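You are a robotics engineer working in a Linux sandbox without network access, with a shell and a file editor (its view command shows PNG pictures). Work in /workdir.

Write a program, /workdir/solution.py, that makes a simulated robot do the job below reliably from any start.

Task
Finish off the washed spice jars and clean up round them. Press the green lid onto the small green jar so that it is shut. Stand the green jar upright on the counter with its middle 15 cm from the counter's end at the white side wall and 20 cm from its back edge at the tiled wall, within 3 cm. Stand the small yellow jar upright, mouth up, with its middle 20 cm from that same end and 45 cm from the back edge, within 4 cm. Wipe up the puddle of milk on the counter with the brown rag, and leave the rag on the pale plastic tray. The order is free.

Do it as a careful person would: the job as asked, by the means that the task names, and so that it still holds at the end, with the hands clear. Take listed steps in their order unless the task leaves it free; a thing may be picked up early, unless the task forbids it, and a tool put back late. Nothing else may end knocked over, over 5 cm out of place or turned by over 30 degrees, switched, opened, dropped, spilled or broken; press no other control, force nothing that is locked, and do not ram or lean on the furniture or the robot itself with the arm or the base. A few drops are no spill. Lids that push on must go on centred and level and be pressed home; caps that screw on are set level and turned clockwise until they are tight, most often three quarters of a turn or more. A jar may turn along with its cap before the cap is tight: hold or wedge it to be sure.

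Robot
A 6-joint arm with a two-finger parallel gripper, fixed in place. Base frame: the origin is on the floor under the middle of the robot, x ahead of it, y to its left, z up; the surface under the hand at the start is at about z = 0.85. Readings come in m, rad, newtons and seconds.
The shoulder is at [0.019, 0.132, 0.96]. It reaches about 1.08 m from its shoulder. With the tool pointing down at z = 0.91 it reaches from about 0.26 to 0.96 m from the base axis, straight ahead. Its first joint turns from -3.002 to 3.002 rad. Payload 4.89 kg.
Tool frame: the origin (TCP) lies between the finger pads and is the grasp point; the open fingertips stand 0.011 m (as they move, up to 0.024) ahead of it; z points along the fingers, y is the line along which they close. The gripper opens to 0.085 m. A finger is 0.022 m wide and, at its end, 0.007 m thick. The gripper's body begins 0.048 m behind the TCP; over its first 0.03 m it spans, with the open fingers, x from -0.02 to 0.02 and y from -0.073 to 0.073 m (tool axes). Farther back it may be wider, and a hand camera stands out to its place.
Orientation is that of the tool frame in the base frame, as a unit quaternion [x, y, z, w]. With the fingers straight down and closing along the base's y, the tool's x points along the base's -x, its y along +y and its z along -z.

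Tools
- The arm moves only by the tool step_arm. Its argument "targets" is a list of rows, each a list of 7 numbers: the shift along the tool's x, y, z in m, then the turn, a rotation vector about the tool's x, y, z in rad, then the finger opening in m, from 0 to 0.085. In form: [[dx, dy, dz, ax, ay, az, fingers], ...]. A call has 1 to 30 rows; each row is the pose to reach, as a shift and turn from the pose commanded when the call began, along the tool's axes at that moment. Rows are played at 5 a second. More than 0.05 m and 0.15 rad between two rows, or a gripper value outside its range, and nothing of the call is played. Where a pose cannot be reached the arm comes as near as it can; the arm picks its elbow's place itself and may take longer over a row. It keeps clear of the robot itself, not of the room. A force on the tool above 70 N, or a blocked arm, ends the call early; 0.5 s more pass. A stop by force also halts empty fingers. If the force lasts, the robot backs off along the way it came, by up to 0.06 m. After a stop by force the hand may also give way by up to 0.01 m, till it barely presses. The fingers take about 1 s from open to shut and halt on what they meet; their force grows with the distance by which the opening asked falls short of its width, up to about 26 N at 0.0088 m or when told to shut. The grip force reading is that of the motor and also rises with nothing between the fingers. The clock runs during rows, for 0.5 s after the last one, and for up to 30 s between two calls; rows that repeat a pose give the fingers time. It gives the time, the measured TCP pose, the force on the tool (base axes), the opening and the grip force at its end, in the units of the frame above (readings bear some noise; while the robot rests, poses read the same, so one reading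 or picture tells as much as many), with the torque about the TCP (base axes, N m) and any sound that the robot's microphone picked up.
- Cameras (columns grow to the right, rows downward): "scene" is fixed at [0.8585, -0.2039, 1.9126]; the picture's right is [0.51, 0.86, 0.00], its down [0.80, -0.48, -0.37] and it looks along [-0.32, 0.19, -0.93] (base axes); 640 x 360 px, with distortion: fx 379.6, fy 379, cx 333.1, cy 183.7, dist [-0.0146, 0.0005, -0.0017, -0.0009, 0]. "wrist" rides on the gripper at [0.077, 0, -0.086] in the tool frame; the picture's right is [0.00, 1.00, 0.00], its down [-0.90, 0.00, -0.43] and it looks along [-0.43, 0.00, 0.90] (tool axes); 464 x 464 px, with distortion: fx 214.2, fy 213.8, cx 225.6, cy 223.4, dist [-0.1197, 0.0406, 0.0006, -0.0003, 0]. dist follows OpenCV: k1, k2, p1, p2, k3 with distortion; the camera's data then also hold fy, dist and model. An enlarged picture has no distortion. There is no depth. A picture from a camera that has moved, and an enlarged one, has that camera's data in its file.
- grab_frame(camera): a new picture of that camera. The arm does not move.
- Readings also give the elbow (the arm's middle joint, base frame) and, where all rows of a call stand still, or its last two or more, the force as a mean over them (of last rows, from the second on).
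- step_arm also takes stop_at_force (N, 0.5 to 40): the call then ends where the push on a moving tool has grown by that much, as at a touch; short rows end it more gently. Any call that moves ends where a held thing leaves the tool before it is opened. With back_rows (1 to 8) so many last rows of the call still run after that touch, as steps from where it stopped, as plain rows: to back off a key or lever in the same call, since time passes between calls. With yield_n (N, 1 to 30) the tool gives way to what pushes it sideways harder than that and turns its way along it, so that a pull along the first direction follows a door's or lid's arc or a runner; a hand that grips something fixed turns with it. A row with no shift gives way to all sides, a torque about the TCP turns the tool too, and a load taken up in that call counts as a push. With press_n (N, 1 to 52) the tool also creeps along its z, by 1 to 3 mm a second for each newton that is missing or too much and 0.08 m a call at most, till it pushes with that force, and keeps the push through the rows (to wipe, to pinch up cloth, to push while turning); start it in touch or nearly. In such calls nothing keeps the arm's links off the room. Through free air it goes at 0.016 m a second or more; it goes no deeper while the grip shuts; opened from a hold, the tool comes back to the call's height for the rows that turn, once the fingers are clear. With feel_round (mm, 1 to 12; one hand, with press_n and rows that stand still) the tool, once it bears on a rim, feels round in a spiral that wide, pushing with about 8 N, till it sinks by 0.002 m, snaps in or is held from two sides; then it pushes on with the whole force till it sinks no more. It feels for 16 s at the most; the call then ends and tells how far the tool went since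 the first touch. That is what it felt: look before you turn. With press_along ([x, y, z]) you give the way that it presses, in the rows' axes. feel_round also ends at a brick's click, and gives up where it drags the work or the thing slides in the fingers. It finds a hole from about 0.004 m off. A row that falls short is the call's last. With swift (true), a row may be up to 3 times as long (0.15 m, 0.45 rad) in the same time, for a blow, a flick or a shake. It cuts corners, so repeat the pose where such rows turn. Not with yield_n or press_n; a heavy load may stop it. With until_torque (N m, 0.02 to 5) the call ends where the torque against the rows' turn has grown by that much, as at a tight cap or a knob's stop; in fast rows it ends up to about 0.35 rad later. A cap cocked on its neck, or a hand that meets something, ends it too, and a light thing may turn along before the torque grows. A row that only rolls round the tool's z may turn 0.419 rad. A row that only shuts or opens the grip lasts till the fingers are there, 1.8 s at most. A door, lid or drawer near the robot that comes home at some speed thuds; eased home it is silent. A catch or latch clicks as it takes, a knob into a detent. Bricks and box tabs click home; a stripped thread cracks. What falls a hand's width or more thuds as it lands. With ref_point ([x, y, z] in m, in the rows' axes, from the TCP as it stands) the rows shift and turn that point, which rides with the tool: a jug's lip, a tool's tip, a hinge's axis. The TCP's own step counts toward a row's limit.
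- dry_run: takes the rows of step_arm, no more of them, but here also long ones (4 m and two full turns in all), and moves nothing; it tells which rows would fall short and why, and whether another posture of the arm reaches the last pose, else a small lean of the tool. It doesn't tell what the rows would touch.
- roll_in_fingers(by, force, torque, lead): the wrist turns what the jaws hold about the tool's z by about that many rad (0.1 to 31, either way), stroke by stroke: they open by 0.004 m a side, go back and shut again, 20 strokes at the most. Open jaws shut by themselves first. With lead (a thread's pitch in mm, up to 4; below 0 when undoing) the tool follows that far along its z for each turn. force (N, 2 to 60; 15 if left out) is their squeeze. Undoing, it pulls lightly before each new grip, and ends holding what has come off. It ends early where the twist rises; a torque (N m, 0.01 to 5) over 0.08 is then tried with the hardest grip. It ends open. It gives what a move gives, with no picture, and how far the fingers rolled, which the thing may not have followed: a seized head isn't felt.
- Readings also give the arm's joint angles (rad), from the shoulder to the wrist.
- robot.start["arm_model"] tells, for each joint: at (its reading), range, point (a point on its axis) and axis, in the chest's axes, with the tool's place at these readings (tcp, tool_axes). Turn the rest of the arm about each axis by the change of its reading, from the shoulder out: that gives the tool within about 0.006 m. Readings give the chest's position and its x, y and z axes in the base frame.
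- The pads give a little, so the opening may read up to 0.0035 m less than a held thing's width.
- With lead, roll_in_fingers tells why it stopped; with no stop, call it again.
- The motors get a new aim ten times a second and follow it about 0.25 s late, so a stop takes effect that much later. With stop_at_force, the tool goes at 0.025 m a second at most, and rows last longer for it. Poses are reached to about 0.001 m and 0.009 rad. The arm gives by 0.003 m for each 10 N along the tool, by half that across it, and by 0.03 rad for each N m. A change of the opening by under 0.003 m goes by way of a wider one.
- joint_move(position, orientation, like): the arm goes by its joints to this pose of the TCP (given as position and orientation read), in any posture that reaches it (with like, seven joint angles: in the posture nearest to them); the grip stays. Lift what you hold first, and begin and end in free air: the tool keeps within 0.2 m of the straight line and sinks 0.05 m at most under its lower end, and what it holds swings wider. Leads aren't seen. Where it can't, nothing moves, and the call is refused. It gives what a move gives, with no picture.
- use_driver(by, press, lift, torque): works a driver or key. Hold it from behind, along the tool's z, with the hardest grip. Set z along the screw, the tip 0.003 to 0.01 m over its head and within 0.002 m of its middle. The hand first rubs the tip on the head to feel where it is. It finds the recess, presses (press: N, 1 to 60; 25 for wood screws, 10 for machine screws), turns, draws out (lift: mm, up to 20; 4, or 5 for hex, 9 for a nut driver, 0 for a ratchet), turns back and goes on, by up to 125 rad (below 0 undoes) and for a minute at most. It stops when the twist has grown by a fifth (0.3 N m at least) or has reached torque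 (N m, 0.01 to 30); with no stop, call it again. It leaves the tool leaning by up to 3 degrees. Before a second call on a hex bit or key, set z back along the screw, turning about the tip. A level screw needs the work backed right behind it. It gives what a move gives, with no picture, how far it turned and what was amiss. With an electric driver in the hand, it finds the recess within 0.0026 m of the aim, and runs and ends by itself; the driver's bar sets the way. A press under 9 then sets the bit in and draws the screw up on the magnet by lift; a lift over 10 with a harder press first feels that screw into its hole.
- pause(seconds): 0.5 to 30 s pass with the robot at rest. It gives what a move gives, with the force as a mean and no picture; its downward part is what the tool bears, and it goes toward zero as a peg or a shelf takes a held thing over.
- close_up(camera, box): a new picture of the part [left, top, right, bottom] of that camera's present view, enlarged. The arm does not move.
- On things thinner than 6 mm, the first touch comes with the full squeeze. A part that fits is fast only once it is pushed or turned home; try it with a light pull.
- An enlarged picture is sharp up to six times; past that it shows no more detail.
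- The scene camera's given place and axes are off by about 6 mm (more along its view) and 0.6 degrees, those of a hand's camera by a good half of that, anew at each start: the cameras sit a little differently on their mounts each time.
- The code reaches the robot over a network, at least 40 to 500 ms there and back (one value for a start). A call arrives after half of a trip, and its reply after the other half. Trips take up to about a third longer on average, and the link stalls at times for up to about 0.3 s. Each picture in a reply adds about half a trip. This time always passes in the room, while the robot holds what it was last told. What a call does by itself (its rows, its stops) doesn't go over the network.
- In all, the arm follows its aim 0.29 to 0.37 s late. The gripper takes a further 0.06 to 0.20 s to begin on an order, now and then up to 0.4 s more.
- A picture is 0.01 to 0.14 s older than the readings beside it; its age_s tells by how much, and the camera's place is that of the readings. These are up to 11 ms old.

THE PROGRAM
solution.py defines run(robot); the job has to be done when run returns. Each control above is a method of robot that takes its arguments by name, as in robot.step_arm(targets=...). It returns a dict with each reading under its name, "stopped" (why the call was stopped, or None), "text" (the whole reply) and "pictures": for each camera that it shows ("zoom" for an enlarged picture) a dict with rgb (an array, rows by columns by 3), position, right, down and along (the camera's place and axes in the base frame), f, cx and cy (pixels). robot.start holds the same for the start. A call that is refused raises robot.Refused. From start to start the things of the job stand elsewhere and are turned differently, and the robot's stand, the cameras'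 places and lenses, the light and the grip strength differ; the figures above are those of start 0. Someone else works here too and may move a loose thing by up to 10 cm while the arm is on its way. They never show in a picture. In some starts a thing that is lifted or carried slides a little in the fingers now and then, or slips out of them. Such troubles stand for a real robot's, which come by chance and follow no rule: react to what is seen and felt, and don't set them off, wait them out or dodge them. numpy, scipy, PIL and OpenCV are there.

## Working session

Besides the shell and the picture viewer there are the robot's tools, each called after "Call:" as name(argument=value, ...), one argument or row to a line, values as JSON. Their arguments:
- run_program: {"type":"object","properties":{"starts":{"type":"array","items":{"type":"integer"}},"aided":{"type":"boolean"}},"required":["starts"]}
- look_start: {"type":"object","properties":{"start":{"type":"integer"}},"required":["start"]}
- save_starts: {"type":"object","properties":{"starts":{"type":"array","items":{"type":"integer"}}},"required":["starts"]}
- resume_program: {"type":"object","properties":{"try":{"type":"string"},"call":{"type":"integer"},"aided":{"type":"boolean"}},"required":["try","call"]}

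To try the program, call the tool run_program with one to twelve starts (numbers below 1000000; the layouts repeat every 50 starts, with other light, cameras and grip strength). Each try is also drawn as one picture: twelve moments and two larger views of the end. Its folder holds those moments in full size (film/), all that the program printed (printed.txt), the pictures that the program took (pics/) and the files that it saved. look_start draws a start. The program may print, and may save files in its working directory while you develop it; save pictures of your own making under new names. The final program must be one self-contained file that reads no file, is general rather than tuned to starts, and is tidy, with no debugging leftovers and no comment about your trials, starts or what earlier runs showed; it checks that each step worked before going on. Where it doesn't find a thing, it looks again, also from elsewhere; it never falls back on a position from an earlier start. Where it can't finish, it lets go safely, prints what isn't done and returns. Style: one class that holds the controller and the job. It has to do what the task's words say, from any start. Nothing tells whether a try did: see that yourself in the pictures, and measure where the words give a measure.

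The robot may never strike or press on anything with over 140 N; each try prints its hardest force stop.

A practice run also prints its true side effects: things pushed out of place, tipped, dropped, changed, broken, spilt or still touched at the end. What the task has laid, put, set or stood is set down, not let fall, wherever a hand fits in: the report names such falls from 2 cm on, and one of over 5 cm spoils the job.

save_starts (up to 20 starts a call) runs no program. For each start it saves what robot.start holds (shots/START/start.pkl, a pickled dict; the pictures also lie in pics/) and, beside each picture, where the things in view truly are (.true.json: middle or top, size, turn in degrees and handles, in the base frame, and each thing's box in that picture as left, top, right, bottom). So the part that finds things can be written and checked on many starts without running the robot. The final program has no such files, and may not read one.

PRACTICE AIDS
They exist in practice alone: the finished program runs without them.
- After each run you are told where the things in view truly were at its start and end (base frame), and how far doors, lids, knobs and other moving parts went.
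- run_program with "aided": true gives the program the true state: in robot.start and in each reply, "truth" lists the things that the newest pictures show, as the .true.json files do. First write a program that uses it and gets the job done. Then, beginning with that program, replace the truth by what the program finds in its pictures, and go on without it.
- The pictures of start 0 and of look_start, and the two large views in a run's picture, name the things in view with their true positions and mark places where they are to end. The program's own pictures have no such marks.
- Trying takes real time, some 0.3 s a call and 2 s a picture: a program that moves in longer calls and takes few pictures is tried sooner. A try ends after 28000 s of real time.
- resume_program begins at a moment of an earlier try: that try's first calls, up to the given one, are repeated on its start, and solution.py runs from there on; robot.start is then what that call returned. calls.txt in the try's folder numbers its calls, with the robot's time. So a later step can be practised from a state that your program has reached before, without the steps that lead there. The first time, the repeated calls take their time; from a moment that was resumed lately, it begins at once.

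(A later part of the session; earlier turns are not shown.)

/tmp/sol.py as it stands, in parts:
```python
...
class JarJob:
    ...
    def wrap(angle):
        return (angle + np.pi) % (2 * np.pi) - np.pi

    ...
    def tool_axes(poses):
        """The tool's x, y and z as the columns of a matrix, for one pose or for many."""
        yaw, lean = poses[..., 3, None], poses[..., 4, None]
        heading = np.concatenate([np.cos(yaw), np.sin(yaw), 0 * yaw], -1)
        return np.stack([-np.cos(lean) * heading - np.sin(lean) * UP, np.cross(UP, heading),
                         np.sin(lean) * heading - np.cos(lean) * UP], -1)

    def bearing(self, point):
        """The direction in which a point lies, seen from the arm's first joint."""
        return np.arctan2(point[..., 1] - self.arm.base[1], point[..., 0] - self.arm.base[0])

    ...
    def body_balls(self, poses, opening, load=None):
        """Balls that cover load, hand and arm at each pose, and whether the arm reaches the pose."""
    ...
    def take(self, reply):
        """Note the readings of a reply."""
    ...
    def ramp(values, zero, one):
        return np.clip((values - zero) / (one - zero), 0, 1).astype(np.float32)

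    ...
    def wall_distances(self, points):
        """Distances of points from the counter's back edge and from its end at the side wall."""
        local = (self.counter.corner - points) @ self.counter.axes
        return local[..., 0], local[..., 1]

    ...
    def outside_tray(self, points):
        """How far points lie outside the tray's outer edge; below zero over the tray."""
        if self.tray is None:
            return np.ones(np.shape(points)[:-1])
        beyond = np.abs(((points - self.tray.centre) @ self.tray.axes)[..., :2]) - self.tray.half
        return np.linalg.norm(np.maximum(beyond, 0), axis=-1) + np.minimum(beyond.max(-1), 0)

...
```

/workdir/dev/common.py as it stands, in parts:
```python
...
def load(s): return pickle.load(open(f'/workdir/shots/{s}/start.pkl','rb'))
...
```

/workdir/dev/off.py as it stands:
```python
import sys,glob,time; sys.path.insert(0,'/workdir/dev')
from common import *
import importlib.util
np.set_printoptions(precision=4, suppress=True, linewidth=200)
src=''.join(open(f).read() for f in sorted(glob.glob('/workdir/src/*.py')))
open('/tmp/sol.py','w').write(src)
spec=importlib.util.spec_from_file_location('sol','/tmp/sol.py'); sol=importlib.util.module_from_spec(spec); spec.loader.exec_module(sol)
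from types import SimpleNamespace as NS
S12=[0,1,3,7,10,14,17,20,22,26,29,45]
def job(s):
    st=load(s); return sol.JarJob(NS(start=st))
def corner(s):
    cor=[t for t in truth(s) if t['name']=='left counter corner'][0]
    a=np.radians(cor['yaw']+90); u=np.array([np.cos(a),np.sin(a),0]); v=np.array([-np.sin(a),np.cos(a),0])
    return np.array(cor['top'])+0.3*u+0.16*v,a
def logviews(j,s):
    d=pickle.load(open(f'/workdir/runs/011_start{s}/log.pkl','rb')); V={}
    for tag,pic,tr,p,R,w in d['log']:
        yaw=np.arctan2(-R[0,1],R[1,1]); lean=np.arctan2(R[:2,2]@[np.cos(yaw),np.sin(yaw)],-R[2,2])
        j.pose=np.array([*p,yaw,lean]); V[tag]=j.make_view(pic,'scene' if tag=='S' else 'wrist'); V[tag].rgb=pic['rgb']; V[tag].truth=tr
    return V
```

```bash
cd /workdir; grep -n "dry_run" -r dev/*.py | head; grep -rn "would fall" runs/*/printed.txt | head -5; cat dev/e3.py | head -70; cat dev/t2.py; python3 - <<'E'
import pickle
d=pickle.load(open('/workdir/shots/0/start.pkl','rb'))
print({k:(v if k!='pictures' else list(v)) for k,v in d.items()})
E
```

```text
runs/006_start0/printed.txt:48:{'stopped': None, 'text': 'would fall short: row 2 (row 2: joint 3 at its end (1 is at the shoulder); short by 0.088 m and 0.0 rad; no clear posture reaches the last pose from here)', 'would fall short': 'row 2 (row 2: joint 3 at its end (1 is at the shoulder); short by 0.088 m and 0.0 rad; no clear posture reaches the last pose from here)', 'truth': [{'name': 'spice jar', 'centre': [0.442, -0.113, 0.882], 'size': [0.057, 0.057, 0.064], 'yaw': -43.0, 'tilt': 0, 'foot_top_z': [0.85, 0.914]}, {'name': 'left counter corner', 'top': [0.8, 0.24, 0.85], 'size': [0.27, 0.44], 'yaw': -90.0}, {'name': 'spice jar', 'centre': [0.705, -0.183, 0.879], 'size': [0.057, 0.057, 0.064], 'yaw': -106.0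, 'tilt': 88, 'foot_top_z': [0.846, 0.913]}, {'name': 'rag', 'centre': [0.679, -0.423, 0.856], 'corners': [[0.745, -0.394, 0.852], [0.669, -0.359, 0.868], [0.619, -0.441, 0.857], [0.695, -0.483, 0.854]], 'top_z': 0.872}, {'name': 'plastic tray', 'top': [0.649, -0.102, 0.853], 'size': [0.31, 0.236], 'yaw': -93.0}, {'name': 'jar lid', 'centre': [0.392, -0.02, 0.865], 'size': [0.064, 0.064, 0.03], 'yaw': -90.0, 'tilt': 0, 'foot_top_z': [0.85, 0.88]}, {'name': 'plastic tray', 'centre': [0.649, -0.102, 0.86], 'size': [0.364, 0.288, 0.02], 'yaw': -93.0, 'tilt': 0, 'foot_top_z': [0.85, 0.87]}, {'name': 'jar lid', 'centre': [0.688, 0.006, 0.867], 'size': [0.064, 0.064, 0.03], 'yaw': -90.0, 'tilt': 0, 'foot_top_z': [0.853, 0.882]}, {'name': 'jar lid', 'centre': [0.764, 0.111, 0.924], 'size': [0.064, 0.064, 0.03], 'yaw': -90.0, 'tilt': 0, 'foot_top_z': [0.909, 0.938]}], 'pictures': {}}
def run(robot):
    x=X(robot)
    rag=np.array([0.679,-0.423,0.85])
    pud=np.array([0.505,-0.469,0.85])
    x.zoom('scene',pud,0.11)
    x.go(rag+[0,0,0.15],tool(0,0),w=0.07,hold=2)
    x.go(rag+[0,0,0.045],hold=2)
    x.go(rag+[0,0,0.01],v=0.003,stop_at_force=4); x.say('touch rag')
    x.grip(0.0,n=8,press_n=6); x.say('pinch')
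    x.go(x.p+[0,0,0.1],v=0.015); x.say('lift')
    def look():
        x.go([0.5,-0.2,1.0]); x.zoom('scene',pud,0.11); x.show('rag')
    for k,(sg,v) in enumerate([(1,0.012),(-1,0.012),(1,0.006),(-1,0.006)]):
        x.go(pud+[0,0.085*sg,0.09],tool(0,0))
        x.go(pud+[0,0.085*sg,0.05],hold=2)
        x.go(pud+[0,0.085*sg,0.02],v=0.003,stop_at_force=3); x.say('touch')
        x.go(x.p+[0,-0.17*sg,0],v=v,press_n=6); x.say('wipe')
        x.pic('wrist')
        x.go(x.p+[0,0,0.06]); look()
    x.go([0.72,-0.1,0.96],hold=2)
    x.go([0.72,-0.1,0.92],hold=2)
    x.go([0.72,-0.1,0.87],v=0.003,stop_at_force=2); x.say('tray')
    x.go(x.p+[0,0,0.01],w=0.05); x.grip(0.07)
    x.go(x.p+[0,0,0.12]); x.pic('wrist'); x.show('rag')
from off import *
def setup(s,verbose=False):
    j=job(s); P=j.robot.start['pictures']; t=time.time()
    st=[j.make_view(P[c],c) for c in ('scene','wrist')]
    V=logviews(j,s); sv=[V[k] for k in 'ABDCS']
    j.find_counter(st+sv[:1]); C,a=corner(s); e0=(j.counter.corner-C)[:2]*1000
    j.balance_white(sv); j.find_tray(sv); j.calibrate(sv); j.find_counter(sv); j.find_tray(sv)
    c=j.counter; T=[t for t in truth(s) if t['name']=='plastic tray'][0]
    if verbose: print(s,e0.round(),'->',((c.corner-C)[:2]*1000).round(),round(np.degrees(c.angle-a),2),round(c.depth,3),'wrist',(j.mount['wrist']*1000).round(1),'scene',(j.mount['scene']*1000).round(),'tray',((j.tray.centre-T['top'])[:2]*1000).round(),(j.tray.half*2).round(3),'%.1fs'%(time.time()-t))
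    return j,V
if __name__=='__main__':
    for s in S12:
        j,V=setup(s,True); pickle.dump((j.counter,j.tray,j.mount,j.white),open(f'/tmp/cal{s}.pkl','wb'))
{'stopped': None, 'text': 'clock: 0.0\nposition: [0.511, 0.2805, 1.1703]\norientation: [0.0, 1.0, 0.0, 0.001]\nft_force: [0.4, 0.0, 0.6]\nwrist_torque: [-0.02, 0.01, 0.01]\ngrip_width: 0.0851\ngripper_force: 0.0\njoint angles: [0.302, 0.054, 0.0, 1.447, 1.501, 1.571, 0.3]\nelbow: [0.079, 0.0114, 1.3834]\nchest position: [0.0001, 0.0001, 0.9602]\nchest axes: [[1.0, 0.0, 0.0], [0.0, 1.0, 0.0], [0.0, 0.0, 1.0]]', 'clock': 0.0, 'position': [0.511, 0.2805, 1.1703], 'orientation': [0.0, 1.0, 0.0, 0.001], 'ft_force': [0.4, 0.0, 0.6], 'wrist_torque': [-0.02, 0.01, 0.01], 'grip_width': 0.0851, 'gripper_force': 0.0, 'joint angles': [0.302, 0.054, 0.0, 1.447, 1.501, 1.571, 0.3], 'elbow': [0.079, 0.0114, 1.3834], 'chest position': [0.0001, 0.0001, 0.9602], 'chest axes': [[1.0, 0.0, 0.0], [0.0, 1.0, 0.0], [0.0, 0.0, 1.0]], 'pictures': ['scene', 'wrist'], 'arm_model': {'at': [0.30159, 0.05341, 0.0, 1.44618, 1.50081, 1.57132, 0.30072], 'range': [[-2.96706, 2.96706], [-1.65806, 1.95477], [0.0, 0.0], [0.03491, 2.86234], [-1.15192, 4.76475], [-2.96706, 2.96706], [-3.05433, 3.05433]], 'point': [[0.06, 0.0, 0.0], [0.019, 0.1318, 0.0], [0.019, 0.1318, 0.0], [0.0796, 0.0134, 0.4244], [0.4529, 0.1295, 0.4523], [0.4152, 0.2508, 0.4523], [0.5109, 0.2805, 0.3524]], 'axis': [[0.0, 0.0, 1.0], [-0.297, 0.9549, 0.0], [0.0, 0.0, 0.0], [-0.297, 0.9549, 0.0], [0.297, -0.9549, 0.0], [-0.9549, -0.297, -0.0013], [0.0014, -0.0001, -1.0]], 'slides': [False, False, False, False, False, False, False], 'tcp': [0.511, 0.2805, 0.2104], 'tool_axes': [[-1.0, -0.0008, -0.0014], [-0.0008, 1.0, -0.0001], [0.0014, -0.0001, -1.0]]}}
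```

```bash
cd /workdir; cat > src/30_move.py <<'E'

    # ------------------------------------------------------------------ room to move

    def clearance(self, poses, opening, load=None, skip=None, resting=False):
        """The least room round robot and load at each pose; below zero where it is out of reach.

        When resting, load and fingertips may come down to the surface.
        """
        centres, radii, reached = self.body_balls(poses, opening, load)
        height = centres[..., 2] - COUNTER
        back, side = self.wall_distances(centres)
        outside = self.outside_tray(centres)
        rim = np.maximum(np.abs(outside + TRAY_BORDER / 2) - TRAY_BORDER / 2, 0)
        floor = height - TRAY_FLOOR * (outside < 0)
        if resting:
            carried = 0 if load is None else len(load.balls)
            floor[:, :carried] += 0.05
            floor[:, carried:carried + 4] += MARGIN - 0.003
        gaps = [floor, back, side - WALL_FITTINGS * self.ramp(height + radii, 0.06, 0.11),
                np.hypot(rim, np.maximum(height - TRAY_RIM, 0))]
        for thing in self.others + [thing for kind, thing in self.things.items() if kind != skip]:
            aside = np.linalg.norm(centres[..., :2] - thing.centre[:2], axis=-1) - thing.radius
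            gaps.append(np.hypot(np.maximum(aside, 0), np.maximum(centres[..., 2] - thing.top, 0)))
        return np.where(reached, (np.min(gaps, 0) - radii).min(1), -1.0)

    @staticmethod
    def between(waypoints, step, turn=0.1):
        """Poses in even steps along the waypoints, without the first one."""
        parts = []
        for start, end in zip(waypoints, waypoints[1:]):
            gap = end - start
            count = np.ceil(max(np.linalg.norm(gap[:3]) / step, np.linalg.norm(gap[3:]) / turn))
            parts.append(np.linspace(start, end, int(count) + 1)[1:])
        return np.vstack(parts + [waypoints[-1]])

    @staticmethod
    def raised(pose, rise):
        return pose + [0, 0, rise, 0, 0]

    def backed_off(self, poses, distance=APPROACH):
        poses = np.array(poses)
        poses[..., :3] -= distance * self.tool_axes(poses)[..., 2]
        return poses

    def poses_at(self, points, yaws, leans, offset=(0, 0, 0)):
        """Poses that have the points at the offset in the tool frame, with the wrist unwound."""
        poses = np.zeros((np.broadcast(yaws, leans).size, 5))
        poses[:, 3] = self.bearing(points) + self.wrap(yaws - self.bearing(points))
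        poses[:, 4] = leans
        poses[:, :3] = points - self.tool_axes(poses) @ np.array(offset, float)
        return poses

    def routes(self, start, end, opening, load=None, skip=None):
        """Clear ways up, across and down from one pose to another, the lowest and shortest first."""
        room = MARGIN if load else 2 * MARGIN
        ends = self.clearance(np.array([start, end]), opening, load, skip, resting=True)
        swerves = [np.array([x, y]) for x in SWERVES for y in SWERVES]
        options = [(rise, swerve, share) for rise in RISES for swerve in swerves for share in (0.5, 0)]
        options.sort(key=lambda way: 4 * way[0] + np.linalg.norm(way[1]) + 0.1 * (way[2] == 0))
        columns = {}
        for rise, swerve, share in options:
            level = min(start[2], end[2]) + rise
            up, over = (self.raised(pose, max(level - pose[2], 0)) for pose in (start, end))
            if rise not in columns:
                columns[rise] = all(
                    self.clearance(np.linspace(low, high, 12), opening, load, skip, resting=True).min()
                    > min(MARGIN, now) - 0.002 for low, high, now in zip((start, end), (up, over), ends))
            if not columns[rise]:
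                continue
            middle = (up + over)[:3] / 2 + [*swerve, 0]
            way = [up, *(np.append(middle, (up + part * (over - up))[3:]) for part in (share, 1 - share)),
                   over]
            poses = self.between(way, 0.015)
            away = np.minimum(*(np.linalg.norm((poses - pose)[:, :3], axis=1) for pose in (start, end)))
            needed = np.minimum(room, max(min(ends), 0) - 0.002 + 0.3 * away)
            if (self.clearance(poses, opening, load, skip) > needed).all():
                yield way + [end]

    def arm_allows(self, waypoints):
        """Whether the robot's own check passes the way from the present pose."""
        waypoints = [self.pose, *waypoints]
        for coarseness in (1, 1.5, 2, 3, 4):
            poses = self.between(waypoints, 0.06 * coarseness, 0.25 * coarseness)
            if len(poses) <= 30:
                break
        reply = self.robot.dry_run(targets=self.rows(poses[:30]))
        return "row" not in str(reply.get("would fall short", ""))

    # ------------------------------------------------------------------ moving

    def rows(self, poses):
        shifts = (poses[:, :3] - self.pose[:3]) @ self.axes
        turns = Rotation.from_matrix(self.axes.T @ self.tool_axes(poses)).as_rotvec()
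        return np.column_stack([shifts, turns, np.full(len(poses), self.opening)]).tolist()

    def play(self, rows, **options):
        """Play rows; return whether they ended at a touch, and raise for any other stop."""
        stopped = self.take(self.robot.step_arm(targets=rows, **options))["stopped"]
        if self.load and self.opening < self.load.width and (
                self.reading["grip_width"] < 0.5 * self.load.width or "left" in str(stopped)):
            kind, self.load = self.load.kind, None
            raise RuntimeError(f"the {kind} slipped out of the fingers")
        if stopped and "stop_at_force" not in options:
            raise RuntimeError(f"the arm stopped: {stopped}")
        return bool(stopped)

    def move(self, waypoints, step=None, **options):
        """Go straight through the waypoints; return whether a touch ended the move."""
        poses = self.between([self.pose, *waypoints], step or (0.02 if self.load else 0.04))
        return any(self.play(self.rows(poses[first:first + 26]), **options)
                   for first in range(0, len(poses), 26))

    def settle(self, pose):
        """Take out the error that a long move leaves."""
        for _ in range(2):
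            gap = pose - self.pose
            if np.linalg.norm(gap[:3]) > 0.0008 or np.linalg.norm(gap[3:]) > 0.01:
                self.move([pose, pose])

    def stand_still(self, count, **options):
        return self.play([[0, 0, 0, 0, 0, 0, self.opening]] * count, **options)

    def set_fingers(self, opening):
        if opening != self.opening:
            self.opening = opening
            self.stand_still(2)

    def travel(self, pose):
        """Go to the pose by a way that is clear of everything."""
        opening = self.reading["grip_width"]
        for way in islice(self.routes(self.pose, pose, opening, self.load), 6):
            if self.arm_allows(way):
                self.move(way)
                return self.settle(pose)
        raise RuntimeError("there is no clear way for the arm")

    def travel_to_best(self, poses, costs):
        """Go to the cheapest of the poses that is clear and can be reached."""
        room = self.clearance(poses, self.reading["grip_width"], self.load)
        costs = costs + 0.06 * np.abs(poses[:, 3] - self.pose[3]) + 8 * np.maximum(0.03 - room, 0)
        for index in np.argsort(np.where(room > MARGIN, costs, np.inf))[:min((room > MARGIN).sum(), 5)]:
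            for way in islice(self.routes(self.pose, poses[index], self.reading["grip_width"], self.load), 3):
                if self.arm_allows(way):
                    self.move(way)
                    return self.settle(poses[index])
        raise RuntimeError("there is no clear way for the arm")

    def touch_down(self, pose, depth, force=3):
        """Come down on the pose from above, and on by the depth at most, till something is felt."""
        if self.pose[2] > pose[2] + 0.03:
            self.move([self.raised(pose, 0.03)])
        return self.move([self.raised(pose, -depth)], 0.002, stop_at_force=force)
E
```

```text
(no output)
```

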